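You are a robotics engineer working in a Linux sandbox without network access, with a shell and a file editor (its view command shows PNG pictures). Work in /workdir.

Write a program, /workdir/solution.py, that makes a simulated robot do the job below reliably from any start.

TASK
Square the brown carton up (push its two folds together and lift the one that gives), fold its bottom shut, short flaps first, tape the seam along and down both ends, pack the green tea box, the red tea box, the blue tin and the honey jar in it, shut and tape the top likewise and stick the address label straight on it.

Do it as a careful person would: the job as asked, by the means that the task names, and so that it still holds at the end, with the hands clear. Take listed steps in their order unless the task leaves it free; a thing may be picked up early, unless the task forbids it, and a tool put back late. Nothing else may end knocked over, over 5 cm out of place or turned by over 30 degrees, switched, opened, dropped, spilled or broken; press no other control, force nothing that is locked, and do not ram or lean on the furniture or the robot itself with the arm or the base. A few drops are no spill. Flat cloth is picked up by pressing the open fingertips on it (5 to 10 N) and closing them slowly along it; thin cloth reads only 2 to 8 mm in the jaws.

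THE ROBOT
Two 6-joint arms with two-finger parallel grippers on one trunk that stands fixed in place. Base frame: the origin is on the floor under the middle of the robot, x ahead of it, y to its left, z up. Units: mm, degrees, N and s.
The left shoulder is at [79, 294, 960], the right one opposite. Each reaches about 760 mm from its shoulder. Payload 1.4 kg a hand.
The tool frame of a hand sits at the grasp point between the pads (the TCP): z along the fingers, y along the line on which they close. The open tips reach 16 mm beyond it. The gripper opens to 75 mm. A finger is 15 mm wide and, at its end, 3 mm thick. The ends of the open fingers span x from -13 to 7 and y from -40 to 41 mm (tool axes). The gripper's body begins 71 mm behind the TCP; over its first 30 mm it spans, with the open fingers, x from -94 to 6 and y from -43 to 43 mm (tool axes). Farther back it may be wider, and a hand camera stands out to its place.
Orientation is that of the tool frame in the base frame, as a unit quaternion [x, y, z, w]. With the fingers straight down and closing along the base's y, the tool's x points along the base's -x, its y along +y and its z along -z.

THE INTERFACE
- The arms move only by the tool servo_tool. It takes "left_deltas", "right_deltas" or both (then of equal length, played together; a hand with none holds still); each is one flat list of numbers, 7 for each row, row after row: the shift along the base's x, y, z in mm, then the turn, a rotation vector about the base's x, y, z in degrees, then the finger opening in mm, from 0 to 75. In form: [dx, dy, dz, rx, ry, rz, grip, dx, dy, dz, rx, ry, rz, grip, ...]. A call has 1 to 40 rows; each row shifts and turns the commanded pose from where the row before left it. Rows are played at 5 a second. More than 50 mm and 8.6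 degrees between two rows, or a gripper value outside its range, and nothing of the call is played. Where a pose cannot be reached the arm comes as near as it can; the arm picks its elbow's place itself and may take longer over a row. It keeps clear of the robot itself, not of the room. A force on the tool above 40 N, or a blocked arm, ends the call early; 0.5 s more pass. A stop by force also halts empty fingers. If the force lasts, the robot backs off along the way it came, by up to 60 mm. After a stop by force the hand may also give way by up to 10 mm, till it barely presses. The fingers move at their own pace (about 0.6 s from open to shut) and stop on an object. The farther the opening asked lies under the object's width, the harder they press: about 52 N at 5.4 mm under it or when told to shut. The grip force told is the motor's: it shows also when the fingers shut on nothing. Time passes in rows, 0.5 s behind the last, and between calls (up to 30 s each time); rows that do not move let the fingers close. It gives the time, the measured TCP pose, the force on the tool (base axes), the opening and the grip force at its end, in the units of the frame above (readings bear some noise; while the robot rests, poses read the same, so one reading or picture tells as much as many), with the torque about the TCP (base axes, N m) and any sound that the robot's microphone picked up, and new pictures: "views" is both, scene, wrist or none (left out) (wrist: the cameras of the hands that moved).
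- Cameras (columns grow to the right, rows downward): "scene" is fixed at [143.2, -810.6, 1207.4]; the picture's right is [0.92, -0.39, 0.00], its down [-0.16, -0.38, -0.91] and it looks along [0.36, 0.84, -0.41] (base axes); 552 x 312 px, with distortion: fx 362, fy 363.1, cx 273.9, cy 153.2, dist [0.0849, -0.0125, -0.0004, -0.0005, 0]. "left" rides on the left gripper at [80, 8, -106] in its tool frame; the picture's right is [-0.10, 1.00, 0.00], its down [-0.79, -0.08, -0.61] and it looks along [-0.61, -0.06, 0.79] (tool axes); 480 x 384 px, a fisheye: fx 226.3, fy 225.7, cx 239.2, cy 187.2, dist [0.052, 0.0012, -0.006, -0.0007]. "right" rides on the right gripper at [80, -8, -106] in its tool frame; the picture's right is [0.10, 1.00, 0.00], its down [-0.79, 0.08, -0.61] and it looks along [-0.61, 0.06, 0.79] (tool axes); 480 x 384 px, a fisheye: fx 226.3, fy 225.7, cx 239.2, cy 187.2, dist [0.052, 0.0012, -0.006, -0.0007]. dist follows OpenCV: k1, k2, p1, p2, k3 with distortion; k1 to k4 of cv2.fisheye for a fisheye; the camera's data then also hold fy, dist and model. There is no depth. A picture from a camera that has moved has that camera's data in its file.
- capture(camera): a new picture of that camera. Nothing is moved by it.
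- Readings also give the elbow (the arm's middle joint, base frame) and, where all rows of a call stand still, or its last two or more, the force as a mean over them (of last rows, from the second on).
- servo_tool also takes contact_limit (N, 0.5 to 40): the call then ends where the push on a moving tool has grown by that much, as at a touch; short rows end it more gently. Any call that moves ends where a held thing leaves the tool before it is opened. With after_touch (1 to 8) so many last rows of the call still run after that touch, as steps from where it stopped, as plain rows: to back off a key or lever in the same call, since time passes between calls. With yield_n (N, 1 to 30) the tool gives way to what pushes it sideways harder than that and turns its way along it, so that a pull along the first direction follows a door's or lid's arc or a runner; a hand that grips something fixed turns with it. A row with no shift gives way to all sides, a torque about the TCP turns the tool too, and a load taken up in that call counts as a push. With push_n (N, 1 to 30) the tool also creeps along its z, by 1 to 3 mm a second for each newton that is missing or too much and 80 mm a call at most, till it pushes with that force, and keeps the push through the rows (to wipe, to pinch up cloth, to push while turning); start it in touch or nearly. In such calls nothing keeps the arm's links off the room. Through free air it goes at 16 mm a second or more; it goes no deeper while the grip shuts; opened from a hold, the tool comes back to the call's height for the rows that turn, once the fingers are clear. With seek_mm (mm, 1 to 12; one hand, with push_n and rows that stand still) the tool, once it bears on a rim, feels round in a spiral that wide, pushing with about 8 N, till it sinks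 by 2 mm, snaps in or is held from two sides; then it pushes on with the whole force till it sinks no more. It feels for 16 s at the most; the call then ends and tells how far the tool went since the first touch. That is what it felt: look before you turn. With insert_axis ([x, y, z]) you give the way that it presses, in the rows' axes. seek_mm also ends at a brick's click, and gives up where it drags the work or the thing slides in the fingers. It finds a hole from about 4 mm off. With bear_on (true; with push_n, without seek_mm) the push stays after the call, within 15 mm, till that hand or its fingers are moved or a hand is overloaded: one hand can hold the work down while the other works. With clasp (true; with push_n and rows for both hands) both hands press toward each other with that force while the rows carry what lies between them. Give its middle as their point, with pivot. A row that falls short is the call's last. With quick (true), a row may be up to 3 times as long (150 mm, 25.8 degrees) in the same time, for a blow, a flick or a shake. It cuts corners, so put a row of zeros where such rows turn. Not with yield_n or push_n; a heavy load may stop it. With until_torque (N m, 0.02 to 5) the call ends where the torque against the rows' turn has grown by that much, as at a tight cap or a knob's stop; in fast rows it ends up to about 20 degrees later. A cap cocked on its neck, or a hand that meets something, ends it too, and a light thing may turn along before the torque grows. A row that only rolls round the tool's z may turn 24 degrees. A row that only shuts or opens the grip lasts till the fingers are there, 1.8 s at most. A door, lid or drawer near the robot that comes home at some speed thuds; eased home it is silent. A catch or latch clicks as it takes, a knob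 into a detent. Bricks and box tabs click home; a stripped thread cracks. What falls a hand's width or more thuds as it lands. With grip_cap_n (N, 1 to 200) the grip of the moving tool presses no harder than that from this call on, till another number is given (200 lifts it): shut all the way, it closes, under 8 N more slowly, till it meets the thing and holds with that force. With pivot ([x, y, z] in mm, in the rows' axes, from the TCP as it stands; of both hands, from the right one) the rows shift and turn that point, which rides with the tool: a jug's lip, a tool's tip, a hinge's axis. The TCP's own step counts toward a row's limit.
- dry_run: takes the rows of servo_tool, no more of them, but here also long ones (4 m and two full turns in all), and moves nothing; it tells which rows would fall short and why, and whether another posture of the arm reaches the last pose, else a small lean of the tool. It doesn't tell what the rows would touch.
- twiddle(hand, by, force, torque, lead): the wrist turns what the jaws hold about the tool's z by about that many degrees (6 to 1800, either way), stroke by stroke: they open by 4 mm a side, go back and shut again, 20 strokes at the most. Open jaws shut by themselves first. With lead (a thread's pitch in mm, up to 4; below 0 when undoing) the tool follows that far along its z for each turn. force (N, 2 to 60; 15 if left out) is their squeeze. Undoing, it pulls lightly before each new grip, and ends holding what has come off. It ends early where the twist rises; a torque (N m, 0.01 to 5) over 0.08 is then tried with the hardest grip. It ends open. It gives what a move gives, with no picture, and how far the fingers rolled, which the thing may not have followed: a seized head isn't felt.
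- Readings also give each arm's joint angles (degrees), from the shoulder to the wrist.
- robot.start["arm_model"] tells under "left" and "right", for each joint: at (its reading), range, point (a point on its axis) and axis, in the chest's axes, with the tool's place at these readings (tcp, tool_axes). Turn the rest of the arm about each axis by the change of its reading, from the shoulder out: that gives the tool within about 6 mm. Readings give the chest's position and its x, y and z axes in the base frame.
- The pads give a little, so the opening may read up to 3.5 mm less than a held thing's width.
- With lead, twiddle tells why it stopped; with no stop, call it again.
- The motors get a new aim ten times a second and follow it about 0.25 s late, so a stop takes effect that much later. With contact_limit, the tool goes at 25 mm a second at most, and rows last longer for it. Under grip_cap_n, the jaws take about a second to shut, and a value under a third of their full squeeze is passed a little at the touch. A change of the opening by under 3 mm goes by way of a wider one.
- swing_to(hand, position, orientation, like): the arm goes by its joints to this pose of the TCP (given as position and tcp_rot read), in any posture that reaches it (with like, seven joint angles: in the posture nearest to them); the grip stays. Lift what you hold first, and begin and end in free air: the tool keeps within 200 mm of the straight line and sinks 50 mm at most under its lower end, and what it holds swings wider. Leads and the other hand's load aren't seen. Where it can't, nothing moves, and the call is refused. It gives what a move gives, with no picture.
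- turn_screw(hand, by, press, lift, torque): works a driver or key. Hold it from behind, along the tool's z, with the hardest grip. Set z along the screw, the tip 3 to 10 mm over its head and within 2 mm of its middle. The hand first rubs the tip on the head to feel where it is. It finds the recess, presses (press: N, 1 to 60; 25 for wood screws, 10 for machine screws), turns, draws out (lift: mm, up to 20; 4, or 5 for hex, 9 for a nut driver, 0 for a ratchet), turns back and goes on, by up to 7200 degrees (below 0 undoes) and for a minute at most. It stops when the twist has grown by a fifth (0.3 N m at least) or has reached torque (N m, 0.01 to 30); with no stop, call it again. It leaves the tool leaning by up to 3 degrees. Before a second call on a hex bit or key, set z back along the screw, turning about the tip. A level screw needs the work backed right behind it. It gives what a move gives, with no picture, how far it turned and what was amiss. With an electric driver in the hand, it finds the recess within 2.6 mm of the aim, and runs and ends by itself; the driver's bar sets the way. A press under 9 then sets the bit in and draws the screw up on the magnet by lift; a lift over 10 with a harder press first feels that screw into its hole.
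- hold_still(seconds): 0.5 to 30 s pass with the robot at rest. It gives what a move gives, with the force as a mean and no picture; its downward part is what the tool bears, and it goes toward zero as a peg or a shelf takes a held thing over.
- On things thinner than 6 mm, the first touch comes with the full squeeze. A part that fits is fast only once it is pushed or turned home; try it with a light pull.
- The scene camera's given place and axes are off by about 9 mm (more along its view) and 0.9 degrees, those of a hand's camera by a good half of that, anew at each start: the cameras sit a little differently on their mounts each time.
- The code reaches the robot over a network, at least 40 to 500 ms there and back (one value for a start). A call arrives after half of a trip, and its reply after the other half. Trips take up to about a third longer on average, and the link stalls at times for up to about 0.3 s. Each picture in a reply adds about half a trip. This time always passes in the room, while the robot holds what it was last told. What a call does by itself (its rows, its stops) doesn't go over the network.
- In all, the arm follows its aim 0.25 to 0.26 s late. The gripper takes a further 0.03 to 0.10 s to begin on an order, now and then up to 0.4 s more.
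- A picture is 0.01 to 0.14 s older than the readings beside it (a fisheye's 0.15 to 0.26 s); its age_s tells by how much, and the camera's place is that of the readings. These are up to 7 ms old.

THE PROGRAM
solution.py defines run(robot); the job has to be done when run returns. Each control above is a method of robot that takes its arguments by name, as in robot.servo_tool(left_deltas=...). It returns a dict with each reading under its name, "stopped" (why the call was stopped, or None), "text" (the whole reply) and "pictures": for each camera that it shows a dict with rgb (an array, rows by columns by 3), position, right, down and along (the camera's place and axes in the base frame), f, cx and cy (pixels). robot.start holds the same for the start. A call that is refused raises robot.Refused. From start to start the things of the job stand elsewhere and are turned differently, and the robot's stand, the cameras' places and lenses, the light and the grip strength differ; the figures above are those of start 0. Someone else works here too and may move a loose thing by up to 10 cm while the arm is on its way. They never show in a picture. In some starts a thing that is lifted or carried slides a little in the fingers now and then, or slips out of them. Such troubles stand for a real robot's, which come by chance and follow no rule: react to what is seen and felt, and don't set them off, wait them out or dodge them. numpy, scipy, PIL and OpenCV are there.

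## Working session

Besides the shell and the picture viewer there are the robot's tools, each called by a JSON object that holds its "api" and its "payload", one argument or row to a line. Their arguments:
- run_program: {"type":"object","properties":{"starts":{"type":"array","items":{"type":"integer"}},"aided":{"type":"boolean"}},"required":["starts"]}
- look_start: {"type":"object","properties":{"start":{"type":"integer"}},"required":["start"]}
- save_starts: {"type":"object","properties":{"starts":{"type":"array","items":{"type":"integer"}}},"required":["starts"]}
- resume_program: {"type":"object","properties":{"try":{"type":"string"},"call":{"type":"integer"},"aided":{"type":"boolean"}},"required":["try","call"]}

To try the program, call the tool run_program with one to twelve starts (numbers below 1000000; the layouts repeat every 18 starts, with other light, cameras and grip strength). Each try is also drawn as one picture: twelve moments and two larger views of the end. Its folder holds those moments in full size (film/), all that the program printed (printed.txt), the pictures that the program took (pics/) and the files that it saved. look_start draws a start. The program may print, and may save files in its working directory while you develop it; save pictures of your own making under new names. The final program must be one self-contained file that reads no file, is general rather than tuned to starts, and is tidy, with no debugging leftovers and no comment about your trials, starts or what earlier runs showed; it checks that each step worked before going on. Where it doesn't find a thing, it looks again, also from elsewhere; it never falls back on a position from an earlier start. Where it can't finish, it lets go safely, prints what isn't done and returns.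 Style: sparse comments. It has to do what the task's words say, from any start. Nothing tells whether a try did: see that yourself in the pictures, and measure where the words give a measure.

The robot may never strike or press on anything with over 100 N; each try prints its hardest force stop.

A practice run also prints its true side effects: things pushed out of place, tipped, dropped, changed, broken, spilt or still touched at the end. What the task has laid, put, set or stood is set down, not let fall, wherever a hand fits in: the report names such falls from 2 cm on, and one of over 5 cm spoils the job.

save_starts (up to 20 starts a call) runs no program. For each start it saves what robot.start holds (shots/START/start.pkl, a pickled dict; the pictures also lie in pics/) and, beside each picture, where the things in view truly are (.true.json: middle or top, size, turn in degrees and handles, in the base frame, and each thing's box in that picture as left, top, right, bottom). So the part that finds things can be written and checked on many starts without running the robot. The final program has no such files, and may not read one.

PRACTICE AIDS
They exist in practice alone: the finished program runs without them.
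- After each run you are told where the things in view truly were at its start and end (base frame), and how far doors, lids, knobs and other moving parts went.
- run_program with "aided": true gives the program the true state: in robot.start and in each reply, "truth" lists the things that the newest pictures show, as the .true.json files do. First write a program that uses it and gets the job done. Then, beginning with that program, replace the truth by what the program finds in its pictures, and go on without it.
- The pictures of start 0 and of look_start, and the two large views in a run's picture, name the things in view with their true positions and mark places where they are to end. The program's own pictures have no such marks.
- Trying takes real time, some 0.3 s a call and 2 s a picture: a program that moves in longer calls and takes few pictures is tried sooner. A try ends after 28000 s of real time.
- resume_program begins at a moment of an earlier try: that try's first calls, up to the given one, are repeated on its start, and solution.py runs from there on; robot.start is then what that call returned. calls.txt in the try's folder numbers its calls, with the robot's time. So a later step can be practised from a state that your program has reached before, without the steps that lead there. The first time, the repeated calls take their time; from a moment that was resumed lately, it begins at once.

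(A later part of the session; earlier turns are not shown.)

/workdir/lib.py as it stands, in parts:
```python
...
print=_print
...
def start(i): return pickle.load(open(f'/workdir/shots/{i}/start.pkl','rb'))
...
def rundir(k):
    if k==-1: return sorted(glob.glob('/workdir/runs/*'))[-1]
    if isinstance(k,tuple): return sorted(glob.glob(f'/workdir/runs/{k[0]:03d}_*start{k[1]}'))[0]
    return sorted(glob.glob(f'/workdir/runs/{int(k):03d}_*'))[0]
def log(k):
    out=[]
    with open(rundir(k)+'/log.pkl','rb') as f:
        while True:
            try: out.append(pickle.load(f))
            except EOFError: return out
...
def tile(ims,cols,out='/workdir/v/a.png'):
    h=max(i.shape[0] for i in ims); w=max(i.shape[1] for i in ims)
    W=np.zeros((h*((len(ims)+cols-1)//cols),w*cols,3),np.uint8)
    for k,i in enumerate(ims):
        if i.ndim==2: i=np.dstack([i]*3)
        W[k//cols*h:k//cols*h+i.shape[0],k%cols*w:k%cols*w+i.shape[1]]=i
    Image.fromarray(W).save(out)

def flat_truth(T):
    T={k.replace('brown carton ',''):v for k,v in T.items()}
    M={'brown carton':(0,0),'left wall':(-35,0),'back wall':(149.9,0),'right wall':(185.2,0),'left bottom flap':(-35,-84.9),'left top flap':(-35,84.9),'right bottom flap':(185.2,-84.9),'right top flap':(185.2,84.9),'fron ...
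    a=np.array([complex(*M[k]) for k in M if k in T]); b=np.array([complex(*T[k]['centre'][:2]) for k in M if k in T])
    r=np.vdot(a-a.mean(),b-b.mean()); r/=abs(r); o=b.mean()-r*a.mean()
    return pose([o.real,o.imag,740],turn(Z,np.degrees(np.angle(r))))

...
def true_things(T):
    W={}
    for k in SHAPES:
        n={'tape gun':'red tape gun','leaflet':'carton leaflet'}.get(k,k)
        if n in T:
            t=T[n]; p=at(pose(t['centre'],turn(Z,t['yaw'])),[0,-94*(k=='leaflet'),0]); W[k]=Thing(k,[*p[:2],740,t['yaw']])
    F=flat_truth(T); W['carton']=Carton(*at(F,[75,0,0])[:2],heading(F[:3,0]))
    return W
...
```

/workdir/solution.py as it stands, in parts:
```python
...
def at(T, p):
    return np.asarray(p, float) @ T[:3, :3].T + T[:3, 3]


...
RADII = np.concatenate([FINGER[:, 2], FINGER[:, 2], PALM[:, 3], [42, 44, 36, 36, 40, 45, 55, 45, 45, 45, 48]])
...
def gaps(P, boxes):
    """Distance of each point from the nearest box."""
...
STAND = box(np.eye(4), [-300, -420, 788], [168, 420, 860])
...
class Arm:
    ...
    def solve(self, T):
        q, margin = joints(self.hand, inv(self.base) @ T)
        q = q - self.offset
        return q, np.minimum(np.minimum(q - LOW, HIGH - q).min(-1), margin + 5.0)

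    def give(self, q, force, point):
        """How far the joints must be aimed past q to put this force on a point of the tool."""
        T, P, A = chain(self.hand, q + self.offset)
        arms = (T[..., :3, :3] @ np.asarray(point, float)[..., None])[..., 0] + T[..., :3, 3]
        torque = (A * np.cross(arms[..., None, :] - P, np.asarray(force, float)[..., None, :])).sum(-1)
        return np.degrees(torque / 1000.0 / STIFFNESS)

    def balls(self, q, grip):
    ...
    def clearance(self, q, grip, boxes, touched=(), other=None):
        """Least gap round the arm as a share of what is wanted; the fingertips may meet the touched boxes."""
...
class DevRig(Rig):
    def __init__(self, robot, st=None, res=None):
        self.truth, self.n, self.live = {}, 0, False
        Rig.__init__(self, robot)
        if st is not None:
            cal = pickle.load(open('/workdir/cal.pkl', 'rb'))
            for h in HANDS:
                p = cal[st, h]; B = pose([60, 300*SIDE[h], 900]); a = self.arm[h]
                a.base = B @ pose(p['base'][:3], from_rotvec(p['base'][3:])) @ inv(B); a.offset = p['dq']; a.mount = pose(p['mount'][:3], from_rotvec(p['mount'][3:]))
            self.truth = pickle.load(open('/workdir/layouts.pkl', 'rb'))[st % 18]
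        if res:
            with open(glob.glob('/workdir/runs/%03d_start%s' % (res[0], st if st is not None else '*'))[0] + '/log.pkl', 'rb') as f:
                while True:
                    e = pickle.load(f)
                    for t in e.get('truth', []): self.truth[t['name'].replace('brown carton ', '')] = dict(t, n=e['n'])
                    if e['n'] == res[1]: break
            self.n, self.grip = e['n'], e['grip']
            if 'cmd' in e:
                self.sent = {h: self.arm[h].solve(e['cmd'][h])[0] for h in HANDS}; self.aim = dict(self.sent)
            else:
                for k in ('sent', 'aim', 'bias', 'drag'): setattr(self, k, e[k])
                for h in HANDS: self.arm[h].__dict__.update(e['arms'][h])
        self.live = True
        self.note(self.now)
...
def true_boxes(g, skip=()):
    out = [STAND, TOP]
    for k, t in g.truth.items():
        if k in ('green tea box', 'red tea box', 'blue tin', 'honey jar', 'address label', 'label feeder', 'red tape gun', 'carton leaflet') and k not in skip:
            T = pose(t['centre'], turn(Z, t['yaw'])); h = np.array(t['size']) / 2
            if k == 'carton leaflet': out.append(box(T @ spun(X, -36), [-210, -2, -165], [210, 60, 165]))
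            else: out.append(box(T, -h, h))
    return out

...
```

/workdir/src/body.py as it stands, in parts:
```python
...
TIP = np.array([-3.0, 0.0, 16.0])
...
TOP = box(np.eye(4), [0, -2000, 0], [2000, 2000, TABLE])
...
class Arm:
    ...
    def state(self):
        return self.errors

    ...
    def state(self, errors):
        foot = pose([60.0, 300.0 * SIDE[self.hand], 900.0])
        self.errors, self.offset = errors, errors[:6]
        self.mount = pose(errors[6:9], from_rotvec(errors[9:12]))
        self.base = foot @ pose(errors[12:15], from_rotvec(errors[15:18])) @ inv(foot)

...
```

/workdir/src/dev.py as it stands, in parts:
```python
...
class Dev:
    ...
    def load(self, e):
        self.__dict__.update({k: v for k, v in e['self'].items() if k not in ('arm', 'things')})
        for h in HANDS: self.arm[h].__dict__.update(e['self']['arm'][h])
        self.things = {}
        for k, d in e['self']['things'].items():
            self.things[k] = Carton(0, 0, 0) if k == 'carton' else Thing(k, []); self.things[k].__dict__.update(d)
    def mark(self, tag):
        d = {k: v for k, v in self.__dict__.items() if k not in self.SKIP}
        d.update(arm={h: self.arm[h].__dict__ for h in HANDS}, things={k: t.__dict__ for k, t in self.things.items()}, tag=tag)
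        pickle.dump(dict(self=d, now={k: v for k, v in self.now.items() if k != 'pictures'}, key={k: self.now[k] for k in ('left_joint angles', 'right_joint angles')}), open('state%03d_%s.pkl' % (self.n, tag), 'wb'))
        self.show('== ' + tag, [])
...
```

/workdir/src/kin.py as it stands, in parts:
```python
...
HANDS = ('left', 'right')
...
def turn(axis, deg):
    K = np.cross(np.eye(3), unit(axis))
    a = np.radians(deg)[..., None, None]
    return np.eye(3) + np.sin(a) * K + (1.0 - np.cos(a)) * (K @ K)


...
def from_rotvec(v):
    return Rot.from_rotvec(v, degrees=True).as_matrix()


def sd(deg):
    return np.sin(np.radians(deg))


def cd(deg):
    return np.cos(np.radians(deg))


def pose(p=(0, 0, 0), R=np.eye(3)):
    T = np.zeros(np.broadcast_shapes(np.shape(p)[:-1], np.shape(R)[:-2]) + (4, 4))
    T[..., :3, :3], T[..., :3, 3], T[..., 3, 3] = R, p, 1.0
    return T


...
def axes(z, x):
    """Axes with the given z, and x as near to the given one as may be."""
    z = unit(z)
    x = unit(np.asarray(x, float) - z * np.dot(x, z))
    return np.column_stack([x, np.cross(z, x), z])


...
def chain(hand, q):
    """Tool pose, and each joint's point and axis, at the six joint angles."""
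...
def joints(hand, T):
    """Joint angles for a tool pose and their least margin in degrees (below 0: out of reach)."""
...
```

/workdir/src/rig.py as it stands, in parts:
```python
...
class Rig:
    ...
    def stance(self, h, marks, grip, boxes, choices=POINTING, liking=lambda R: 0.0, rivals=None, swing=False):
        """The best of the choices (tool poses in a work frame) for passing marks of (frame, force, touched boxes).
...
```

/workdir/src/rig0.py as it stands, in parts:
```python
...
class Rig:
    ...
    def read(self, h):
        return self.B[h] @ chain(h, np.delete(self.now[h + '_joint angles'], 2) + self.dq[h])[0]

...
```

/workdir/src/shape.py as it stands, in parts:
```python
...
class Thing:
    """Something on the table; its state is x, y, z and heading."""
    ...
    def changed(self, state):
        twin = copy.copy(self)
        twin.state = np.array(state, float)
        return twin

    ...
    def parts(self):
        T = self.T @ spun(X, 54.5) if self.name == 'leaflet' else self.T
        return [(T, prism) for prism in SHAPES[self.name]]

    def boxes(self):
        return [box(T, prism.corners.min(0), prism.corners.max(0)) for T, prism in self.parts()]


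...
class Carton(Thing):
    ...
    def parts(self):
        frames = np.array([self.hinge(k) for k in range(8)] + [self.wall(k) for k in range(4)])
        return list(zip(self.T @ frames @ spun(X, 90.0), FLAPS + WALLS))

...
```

View /workdir/start0/pics/000_scene.png

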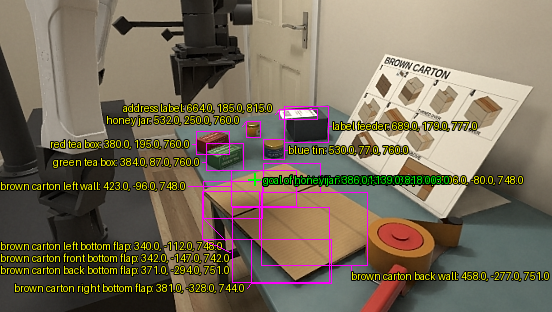

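```bash
cd /workdir && cat > t.py <<'E'
from lib import *
L=pickle.load(open('layouts.pkl','rb'))
print(type(L), [k for k in L[0] if 'goal' in k or 'inside' in k])
ims=[]
E=[300,215,157,314,168,244,195,253,365,151,153,360,190,304,294,252,297,245]
for st in range(18):
    W=true_things(L[st]); c=W['carton']
    F=flat_truth(L[st]); print(st,'F',F[:2,3].round(),round(c.state[3]),'pin',at(F,[22,-125,0])[:2].round(), 'far',[int(np.hypot(*(W[g].state[:2]-[60,300]))) for g in GOODS])
    im=np.full((200,300,3),255,np.uint8)
    px=lambda P:np.int32(np.stack([(450-P[...,1])/4,(900-P[...,0])/4],-1))
    cv2.line(im,px(np.array([E[st],450])),px(np.array([E[st],-750])),(0,150,150))
    cv2.rectangle(im,px(np.array([165,416])),px(np.array([0,-416])),(90,90,90),-1)
    for n,t in W.items():
        col={'carton':(170,120,60),'green tea box':(0,160,0),'red tea box':(220,0,0),'blue tin':(0,0,220),'honey jar':(220,180,0)}.get(n,(0,0,0))
        for T,p in t.parts(): cv2.polylines(im,[cv2.convexHull(px(at(T,p.corners)))],True,col)
    cv2.putText(im,str(st),(2,14),0,.5,(0,0,0)); im[:,-1]=0
    ims.append(im)
tile(ims,5)
for st in range(18):
    r=48 if st==9 else 49 if st<9 else 50
    first={}
    for e in log((r,st)):
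        for t in e.get('truth',[]):
            if 'centre' in t:
                p=first.setdefault(t['name'],t['centre'])
                if np.linalg.norm(np.subtract(p,t['centre']))>4: print('moved',st,e['n'],t['name'],p,t['centre']); first[t['name']]=t['centre']
E
OMP_NUM_THREADS=1 python3 t.py; awk '/^@guarded/{p=1} p' runs/040_start1/solution.py; cat runs/04[0-3]_start1/out.txt | cut -c1-150 | head -60
```

```text
<class 'dict'> ['inside']
0 F [ 430. -130.] -79 pin [ 311. -175.] far [387, 336, 520, 474]
1 F [ 440. -215.] -95 pin [ 313. -227.] far [392, 325, 470, 439]
2 F [ 339. -205.] -90 pin [ 214. -227.] far [339, 237, 424, 582]
3 F [ 424. -136.] -66 pin [ 319. -208.] far [361, 513, 438, 418]
4 F [ 288. -143.] -72 pin [ 177. -203.] far [398, 227, 368, 283]
5 F [439. -55.] -90 pin [314. -77.] far [340, 302, 443, 374]
6 F [ 343. -115.] -94 pin [ 217. -128.] far [419, 278, 306, 320]
7 F [ 464. -165.] -96 pin [ 338. -173.] far [343, 446, 481, 549]
8 F [ 441. -114.] -85 pin [ 318. -147.] far [485, 447, 586, 383]
9 F [ 372. -291.] -84 pin [ 250. -327.] far [341, 260, 350, 414]
10 F [ 362. -166.] -84 pin [ 240. -201.] far [350, 242, 404, 468]
11 F [ 523. -248.] -86 pin [ 400. -280.] far [602, 482, 522, 393]
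12 F [ 327. -201.] -86 pin [ 204. -233.] far [355, 277, 421, 368]
13 F [520. -68.] -98 pin [393. -73.] far [369, 480, 432, 659]
14 F [ 484. -188.] -91 pin [ 359. -209.] far [456, 581, 460, 507]
15 F [ 494. -221.] -114 pin [ 370. -191.] far [392, 312, 424, 470]
16 F [ 465. -233.] -101 pin [ 338. -231.] far [442, 360, 530, 651]
17 F [ 445. -169.] -72 pin [ 333. -229.] far [355, 302, 433, 559]
@guarded
def run(robot):
    g = DevRig(robot, 1, (39, 109)); K = upright(g)
    B = true_boxes(g, ['red tape gun']) + Carton(K, [90]*4).boxes()
    print((g.arm['left'].tool(g.aim['left']) - g.tool('left'))[:3,3], g.aim['left'] - g.q['left'])
    g.move(grip=18, rest=2, left=g.aim['left']); g.show('', K=K)
    fetch(g, B)
    def sh(t=''): g.show(t, ['right'], tips=dict(right=RT), K=K)
    def P(u, w, d, F=(0,0)): return g.reach('right', gunpose(K, u, w, d), K[:3,:3] @ [F[0], 0, F[1]], RT)
    g.travel('right', P(160, 0, -5), B, step=20)
    g.settle(right=P(145, 0, -5)); sh()
    g.move(6, right=[P(126, 0, -5), P(125.5, 0, -5, (-4, 0))], views='both'); sh('wall')
    g.move(6, right=[P(125.5, 54, -5, (-4, 0))], views='both'); sh('up')
    g.move(6, right=[P(113.5 + 12*cd(a), 54 + 12*sd(a), -5 - a*.35, (-4*cd(a), -7*sd(a))) for a in (30, 60, 90)]); sh('corner')
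    g.move(6, right=[P(50, 66, -40, (0, -7))], views='both'); sh('top')
    print([k for k in g.truth if 'flap' not in k])
[-27.6 37.2 -61.2] [-0.1 3.2 2.6 8.3 -0.8 -0 ]
#110 t296 | l [-81 2 56] F[0 -1 8] | r [111 -99 162] F[0 -0 -1] | C [380 -153 866] y-50 up-90 bb90 fb90 lb90 lw87 rb90
#118 t312 gun 21.8 | r [382 -659 841] F[2 -4 -6] | C [380 -153 866] y-50 up-90 bb90 fb90 lb90 lw87 rb90
#122 t322 | r [143 1 0] F[-1 -0 -4] | C [380 -153 866] y-50 up-90 bb90 fb90 lb90 lw87 rb90
#123 t325 wall | r [116 -2 -2] F[4 -4 -2] | C [378 -150 869] y-50 up-89 bb90 fb90 lb90 lw87 rb90
#124 t328 up | r [107 -6 50] F[0 -3 -6] | C [374 -144 875] y-50 up-85 bb90 fb90 lb90 lw87 rb90
#125 t333 corner | r [109 -55 16] F[4 -2 -1] | C [358 -143 866] y-57 up-90 bb90 fb90 lb90 lw87 rb90
#126 t336 top | r [70 -57 31] F[5 -3 -1] | C [341 -118 866] y-59 up-90 bb90 fb90 lb90 lw87 rb90
['brown carton', 'green tea box', 'inside', 'red tea box', 'blue tin', 'honey jar', 'address label', 'left wall', 'back wall', 'right wall', 'red tape
#126 t330 | r [101 0 87] F[-0 1 -1] | C [380 -153 866] y-50 up-90 bb90 fb90 lb90 lw87 rb90
{'name': 'red tape gun', 'centre': [402.0, -183.0, 1084.0], 'size': [307.0, 125.0, 58.0], 'yaw': -50.0, 'tilt': 90, 'foot_top_z': [933.0, 1236.0], 'ha
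 #127 ['heard: rip']
#127 t334 top | r [100 -1 63] F[1 1 7] | C [380 -153 866] y-50 up-90 bb90 fb90 lb90 lw87 rb90
 #128 ['heard: rip, rip']
#128 t337 rolled | r [39 -9 65] F[1 -1 5] | C [380 -153 866] y-50 up-90 bb90 fb90 lb90 lw87 rb90
#129 t341 lifted | r [24 0 98] F[-1 -1 -6] | C [380 -153 866] y-50 up-90 bb90 fb90 lb90 lw87 rb90
0.4292579032591325 [0.5 -0.6 -0.7] [-0.7 -0.7 0 ]
#129 t341 left off [-1.9 -0.8 -7.6] | r [39 -8 65] F[0 -1 4] | C [380 -153 866] y-50 up-90 bb90 fb90 lb90 lw87 rb90
 #132 ['heard: rip, rip, rip, rip, rip']
#133 t357 end [-0.3 -0.2 -2.8] | r [-156 14 34] F[-0 1 -4] | C [380 -153 866] y-50 up-90 bb90 fb90 lb90 lw87 rb90
 #134 ['heard: rip']
#134 t360 corner [1.2 -1.6 2.6] | r [-128 3 45] F[-1 1 -6] | C [391 -164 866] y-45 up-90 bb90 fb90 lb90 lw87 rb90
#135 t362 down [2.3 -1.2 1.1] | r [-128 2 -6] F[-3 3 -2] | C [391 -164 866] y-45 up-90 bb90 fb90 lb90 lw87 rb90
#136 t365 tilt -42 [1.8 -2.2 2.7] | r [-128 -1 -6] F[-3 1 -4] | C [402 -173 866] y-40 up-90 bb90 fb90 lb90 lw87 rb90
 #137 ['heard: snap']
#137 t367 tilt -30 [3.5 -0.8 -0.7] | r [-131 1 -2] F[-3 5 -1] | C [403 -173 866] y-40 up-90 bb90 fb90 lb90 lw87 rb90
#138 t369 tilt -18 [4.1 0 -3.2] | r [-137 14 5] F[-5 5 -0] | C [403 -173 866] y-40 up-90 bb90 fb90 lb90 lw87 rb90
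#139 t373 away [-0.1 -0.5 1.4] | r [-205 30 -4] F[1 -2 -7] | C [403 -173 866] y-40 up-90 bb90 fb90 lb90 lw87 rb90
0.1493596126211066 [0.4 -0.1 -0.9] [0.4 0.9 0 ]
#149 t409 wall 0 4 [-3.9 -0.1 0.3] | r [121 -1 -1] F[5 -4 -3] | C [403 -174 866] y-40 up-90 bb90 fb90 lb90 lw87 rb90
 #150 ['heard: rip']
#150 t411 up [-3.8 0.5 0.9] | r [121 0 28] F[2 -2 -7] | C [403 -174 866] y-40 up-90 bb90 fb90 lb90 lw87 rb90
```

View /workdir/v/a.png

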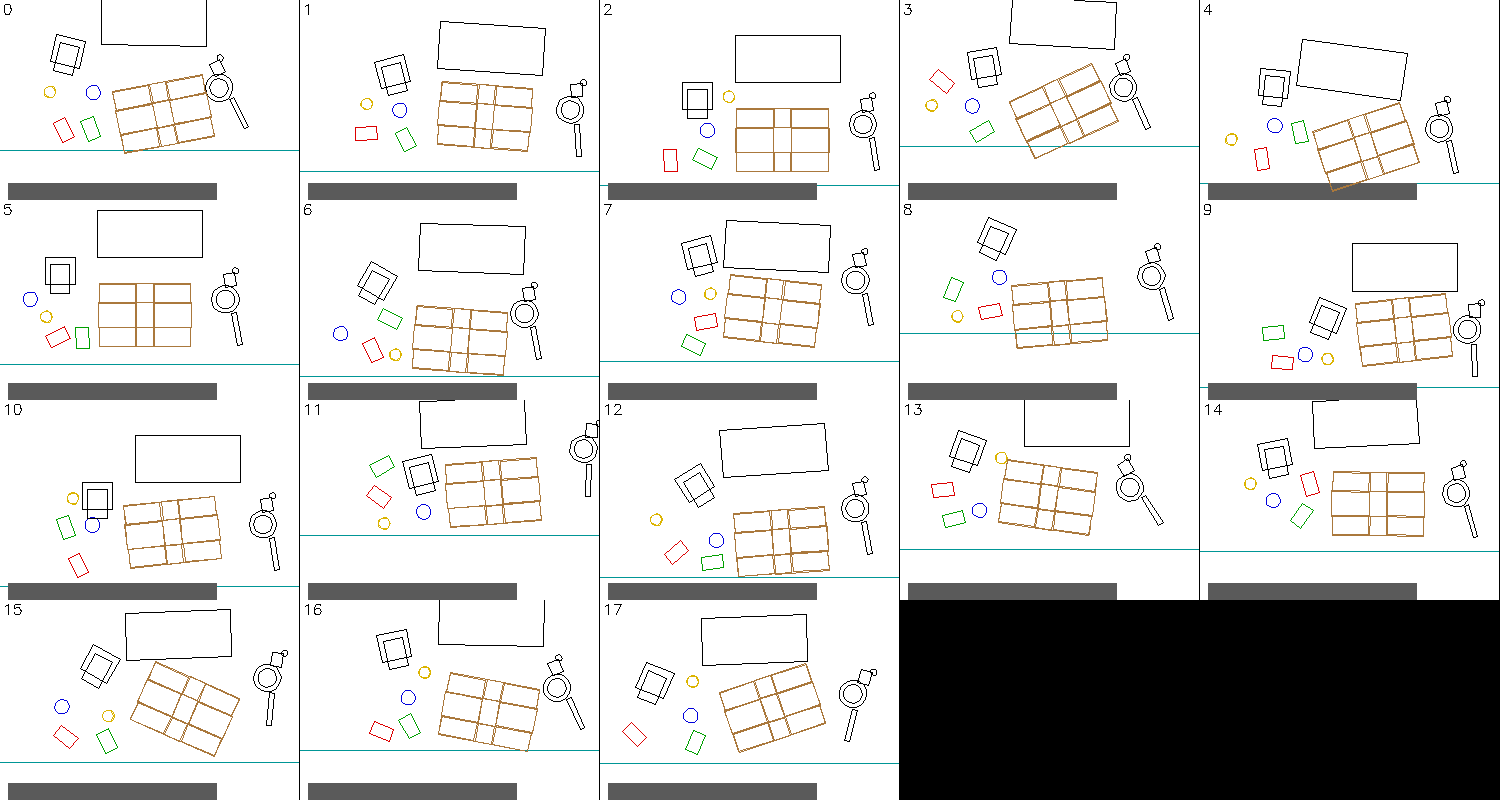

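```bash
cd /workdir && cat >> lib.py <<'E'
EDGES=[300,215,157,314,168,244,195,253,365,151,153,360,190,304,294,252,297,245]
class Fake:
    class Refused(Exception): pass
    fake=True
    def __init__(s,st):
        s.start=dict(start(st),text='',stopped=None); s.T={h:chain(h,np.delete(s.start[h+'_joint angles'],2))[0] for h in HANDS}; s.t=0
    def servo_tool(s,**k):
        r=dict(s.start)
        for h in HANDS:
            for row in np.reshape(k.get(h+'_deltas',[]),(-1,7)):
                assert np.linalg.norm(row[:3])<50 and np.linalg.norm(row[3:6])<8.6,row
                s.T[h]=pose(s.T[h][:3,3]+row[:3],from_rotvec(row[3:6])@s.T[h][:3,:3])
            r[h+'_joint angles']=list(np.insert(joints(h,s.T[h])[0],2,0))
        s.t+=.7+k.get('seconds',0)+max(len(k.get(h+'_deltas',[])) for h in HANDS)/35
        r['time_s']=s.t; r['pictures']={}
        return r
    hold_still=servo_tool
def world(st,cls=None):
    g=(cls or Finder)(Fake(st)); g.things=true_things(pickle.load(open('/workdir/layouts.pkl','rb'))[st]); g.edge=EDGES[st]
    g.things.setdefault('leaflet',Thing('leaflet',[780,-200,740,-90]))
    return g
E
cat > t.py <<'E'
from lib import *
def sheared(c,a):
    s=c.state.copy(); s[:3]+=c.T[:3,:3]@(75*(turn(Z,a)-turn(Z,s[4]))[:,0]); s[4]=a; return c.changed(s)
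for st in range(18):
    g=world(st); c=g.carton; F=pose([*c.state[:2],740],turn(Z,c.state[3]))@pose([-75,0,0]); B=g.boxes('carton'); out=[st]
    for s in (-1,1):
        par=[(a,t,x) for a in np.arange(0,1.6,.15) for t in range(25,56,5) for x in (-1,1)]
        ch=pose(R=np.array([axes([a,-s*sd(t),-cd(t)],x*X) for a,t,x in par]))@pose(-TIP)
        S=g.stance('left',[(F@pose([22,s*126,4]),-8*Z,sheared(c,a).boxes()) for a in (30,45,60,90,118)],0,B,ch)
        k=np.abs(ch-S.G).sum((1,2)).argmin(); out+=['| %.1f'%S.cost,np.array(par[k])]
        res=[]
        for v in (100,60):
            par=[(t,b,x) for t in range(20,50,4) for b in (-.3,-.15,0,.15,.3) for x in (-1,1)]
            ch=pose(R=np.array([axes([-sd(t),b,-cd(t)],x*Y) for t,b,x in par]))@pose(-TIP-39*np.array(par)[:,2:]*Y)
            S=g.stance('right',[(F@pose([110+r*cd(a)+4*sd(a),s*v,3+r*sd(a)]),F[:3,:3]@[-3,0,0],sheared(c,a).boxes()) for a,r in ((0,160),(30,150),(60,145),(90,140),(135,140))],75,[b for b in B if b is not TOP],ch)
            k=np.abs(ch-S.G).sum((1,2)).argmin(); out+=['%.1f'%S.cost,np.array(par[k])]
    print(' '.join(' '.join(str(o) for o in out).replace('. ',' ').split()))
E
OMP_NUM_THREADS=1 python3 t.py
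```

```text
0 | 14.9 [ 1.5 25 -1 ] 0.0 [32 0.3 -1 ] 0.0 [28 0.3 -1 ] | 57.3 [ 1.5 25 -1 ] 187.5 [40 0.3 -1 ] 165.7 [32 0 -1]
1 | 9.5 [ 1.3 25 -1 ] 0.0 [24 0.1 -1 ] 0.0 [24 0.1 -1 ] | 569.2 [ 1.5 25 1 ] 0.0 [28 0.3 -1 ] 0.0 [32 0.3 -1 ]
2 | 57.9 [ 1.5 25 -1 ] 0.1 [24 -0.1 -1 ] 0.0 [24 0.1 -1 ] | 64.5 [ 1.5 25 -1 ] 0.0 [24 0.3 -1 ] 0.0 [24 0.1 -1 ]
3 | 24.3 [ 0.6 25 -1 ] 2.3 [20 0.3 -1 ] 41.7 [20 0.1 -1 ] | 6.8 [ 1.2 30 -1 ] 67.2 [20 0.3 -1 ] 16.2 [20 0.3 -1 ]
4 | 89.8 [ 1.3 25 -1 ] 0.3 [20 -0.1 -1 ] 0.2 [20 -0.1 -1 ] | 2.0 [ 0.6 30 -1 ] 0.0 [32 0.3 -1 ] 0.1 [20 0.1 -1 ]
5 | 4.3 [ 0.9 30 -1 ] 0.0 [20 0 -1] 0.0 [24 0 -1] | 95.4 [ 1.5 25 1 ] 0.0 [24 0.3 -1 ] 0.0 [24 0.1 -1 ]
6 | 40.4 [ 1.5 25 -1 ] 0.2 [24 -0.3 -1 ] 0.1 [24 -0.1 -1 ] | 24.9 [ 1.5 25 -1 ] 98.4 [20 -0.1 -1 ] 32.2 [20 0.3 -1 ]
7 | 5.6 [ 1.1 30 -1 ] 0.0 [24 0.1 -1 ] 0.0 [24 0.1 -1 ] | 564.1 [ 1.5 25 1 ] 0.0 [28 0.3 -1 ] 0.0 [32 0.3 -1 ]
8 | 9.5 [ 1.3 25 -1 ] 0.0 [24 0.1 -1 ] 0.0 [24 0.1 -1 ] | 125.3 [ 1.5 25 1 ] 0.0 [28 0.3 -1 ] 0.0 [36 0.3 -1 ]
9 | 46.6 [ 1.5 25 -1 ] 20.0 [20 0.3 -1 ] 95.2 [20 0.3 -1 ] | 282.5 [ 1.5 25 -1 ] 0.1 [20 0.3 -1 ] 0.2 [20 0.1 -1 ]
10 | 49.4 [ 1.3 25 -1 ] 0.0 [28 0.1 -1 ] 0.0 [24 0.1 -1 ] | 22.5 [ 1.5 25 -1 ] 0.0 [32 0.3 -1 ] 0.0 [36 0.3 -1 ]
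11 | 5.7 [ 1.1 30 -1 ] 0.1 [24 0.3 -1 ] 0.1 [20 0.3 -1 ] | 1168.7 [ 1.5 25 1 ] 187.5 [20 0.3 1 ] 109.6 [20 0.3 -1 ]
12 | 72.9 [ 1.1 25 -1 ] 0.1 [24 -0.1 -1 ] 0.0 [20 0.1 -1 ] | 22.7 [ 1.5 25 -1 ] 0.1 [20 0.3 -1 ] 0.1 [20 0.1 -1 ]
13 | 0.9 [ 0.4 30 -1 ] 0.0 [20 0 -1] 0.0 [24 0.1 -1 ] | 830.9 [ 1.5 25 1 ] 6.3 [32 0.3 -1 ] 0.2 [20 0.3 -1 ]
14 | 5.5 [ 1.1 30 -1 ] 0.0 [24 0.1 -1 ] 0.0 [28 0.3 -1 ] | 640.6 [ 1.5 25 1 ] 0.7 [20 0.3 -1 ] 0.1 [20 0.3 -1 ]
15 | 1.2 [ 0.3 50 1 ] 0.0 [20 0 -1] 0.0 [24 0 -1] | 2448.9 [ 1.5 25 1 ] 0.0 [32 0.3 -1 ] 0.0 [32 0.1 -1 ]
16 | 5.5 [ 1.1 30 -1 ] 0.0 [24 0.1 -1 ] 0.0 [24 0.1 -1 ] | 1130.5 [ 1.5 25 1 ] 46.5 [20 0.3 -1 ] 4.5 [20 0.3 -1 ]
17 | 15.7 [ 1.5 25 -1 ] 0.1 [20 0.3 -1 ] 0.1 [20 0.3 -1 ] | 52.8 [ 1.5 25 -1 ] 82.1 [20 0.3 -1 ] 8.9 [20 0.3 -1 ]
```

```bash
cd /workdir && cat > t.py <<'E'
from lib import *
def sheared(c,a):
    s=c.state.copy(); s[:3]+=c.T[:3,:3]@(75*(turn(Z,a)-turn(Z,s[4]))[:,0]); s[4]=a; return c.changed(s)
for st in (0,1):
    g=world(st); c=g.carton; F=pose([*c.state[:2],740],turn(Z,c.state[3]))@pose([-75,0,0]); arm=g.arm['left']
    for v in (-126,-112):
        T=F@pose([22,v,4],axes([.35,sd(40),-cd(40)],-X))@pose(-TIP); q,m=arm.solve(T); a=q+arm.give(q,-8*Z,TIP)
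        for qq in (q,a):
            P=arm.balls(qq,0); d=gaps(P,[STAND])-RADII; k=d.argmin(); print(st,v,qq,k,P[k],RADII[k],d[k].round(), arm.clearance(qq,0,[]).round(1))
print([ (e['n'],np.round(e['left_joint angles'])) for e in log(27)][5:9])
for r in (25,26):
    print(open(rundir(r)+'/out.txt').read()[:900])
E
OMP_NUM_THREADS=1 python3 t.py; grep -n "RL = \|left=" runs/026_start10/solution.py | tail -8
```

```text
0 -126 [ 74.9  60.4  76.5  16.1 124.7 -19.7] 42 [ 199.6 -180.4  874.4] 32.0 3.0 17.7
0 -126 [ 74.9  63.3  78.1  19.  120.  -18.5] 43 [ 173.4 -160.4  872.2] 34.0 -21.0 17.4
0 -112 [ 73.3  60.5  76.4  15.1 124.  -21.4] 43 [ 188.3 -169.8  901.9] 34.0 13.0 17.7
0 -112 [ 73.3  63.4  78.   18.2 119.3 -20.2] 43 [ 186.7 -157.5  871.7] 34.0 -12.0 17.4
1 -126 [ 74.8  63.4  71.7   9.7 116.5 -35.2] 42 [ 204.6 -201.9  874.4] 32.0 7.0 18.1
1 -126 [ 74.8  66.6  73.5  14.4 112.7 -34. ] 43 [ 180.8 -173.3  866.3] 34.0 -20.0 17.8
1 -112 [ 73.3  64.4  69.7  10.1 115.7 -36.6] 43 [ 196.6 -188.7  901.9] 34.0 17.0 18.3
1 -112 [ 73.3  67.7  71.6  14.9 111.9 -35.4] 43 [ 194.3 -174.4  865.3] 34.0 -7.0 17.9
[(5, array([ 73.,  62.,   0.,  73.,  11., 115., -37.])), (6, array([ 73.,  63.,   0.,  72.,  10., 115., -37.])), (7, array([ 73.,  63.,   0.,  72.,  11., 115., -37.])), (8, array([ 73.,  63.,   0.,  72.,  11., 115., -37.]))]
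#9 t31 | r [ 494 -368 986] e[-17 4 -42] F[-3 1 -5] o22 | ton [362, -166, 742] y-84.0 t0 lw2
   roller [248.7 108.   56.8] [ -0.1 -57.    0.7]
   #10 ['stops so far: 1', 'stopped in row 18 (right hand): the arm was blocked; the commanded pose is now the measured one']

#9 t31 | r [ 501 -402 991] e[-14 4 -39] F[-2 1 -5] o22 | ton [362, -166, 742] y-84.0 t0 lw2
   roller [250.3 112.5  58.9] [  0.  -57.    0.2]
#10 t35 | r [ 500 -401 953] e[27 -6 55] F[-2 1 9] o22 | ton [362, -166, 742] y-84.0 t0 lw2
   roller [244.6 111.   20.7] [ -0.2 -57.    0.5]
#11 t40 | r [ 486 -261 953] e[31 -3 56] F[ 0 -2 7] o22 | ton [362, -166, 742] y-84.0 t0 lw2
   roller [113.4 112.3  21.1] [ -0.9 -57.    0.4]
#12 t46 | r [ 310 -127 976] e[-12 -7 -30] F[ 0 1 -3] o22 | ton [362, -166, 742] y-84.0 t0 lw2
   roller [-31.9  12.6  54. ] [ 56.  -10.6   0.3]
#13 t50 | r [ 308 -123 942] e[27 12 44] F[-1 -2 9] o22 | ton [362, -166, 742] y-84.0 t0 lw2
   roller [-38.9   8.6  19.1] [56.1 -9.9 -0.1]
#14 t53 | r [ 224 -136 939] e[30 10 42] F[ 3 -0 5] o22 | ton [362, -166, 742] y-84.0 t0 lw2
   roller [-30.5 -71.6  17.3] [ 56.  -10.9   0.6]
#15 t57 | r [ 220 -134 1008] e[-10 -5 -28] F[-2 2 
326:    g.move(right=gun(-35, -70, 90, -30, 0, 80), left=g.cmd['left'], step=10, views='both'); rp('')
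```

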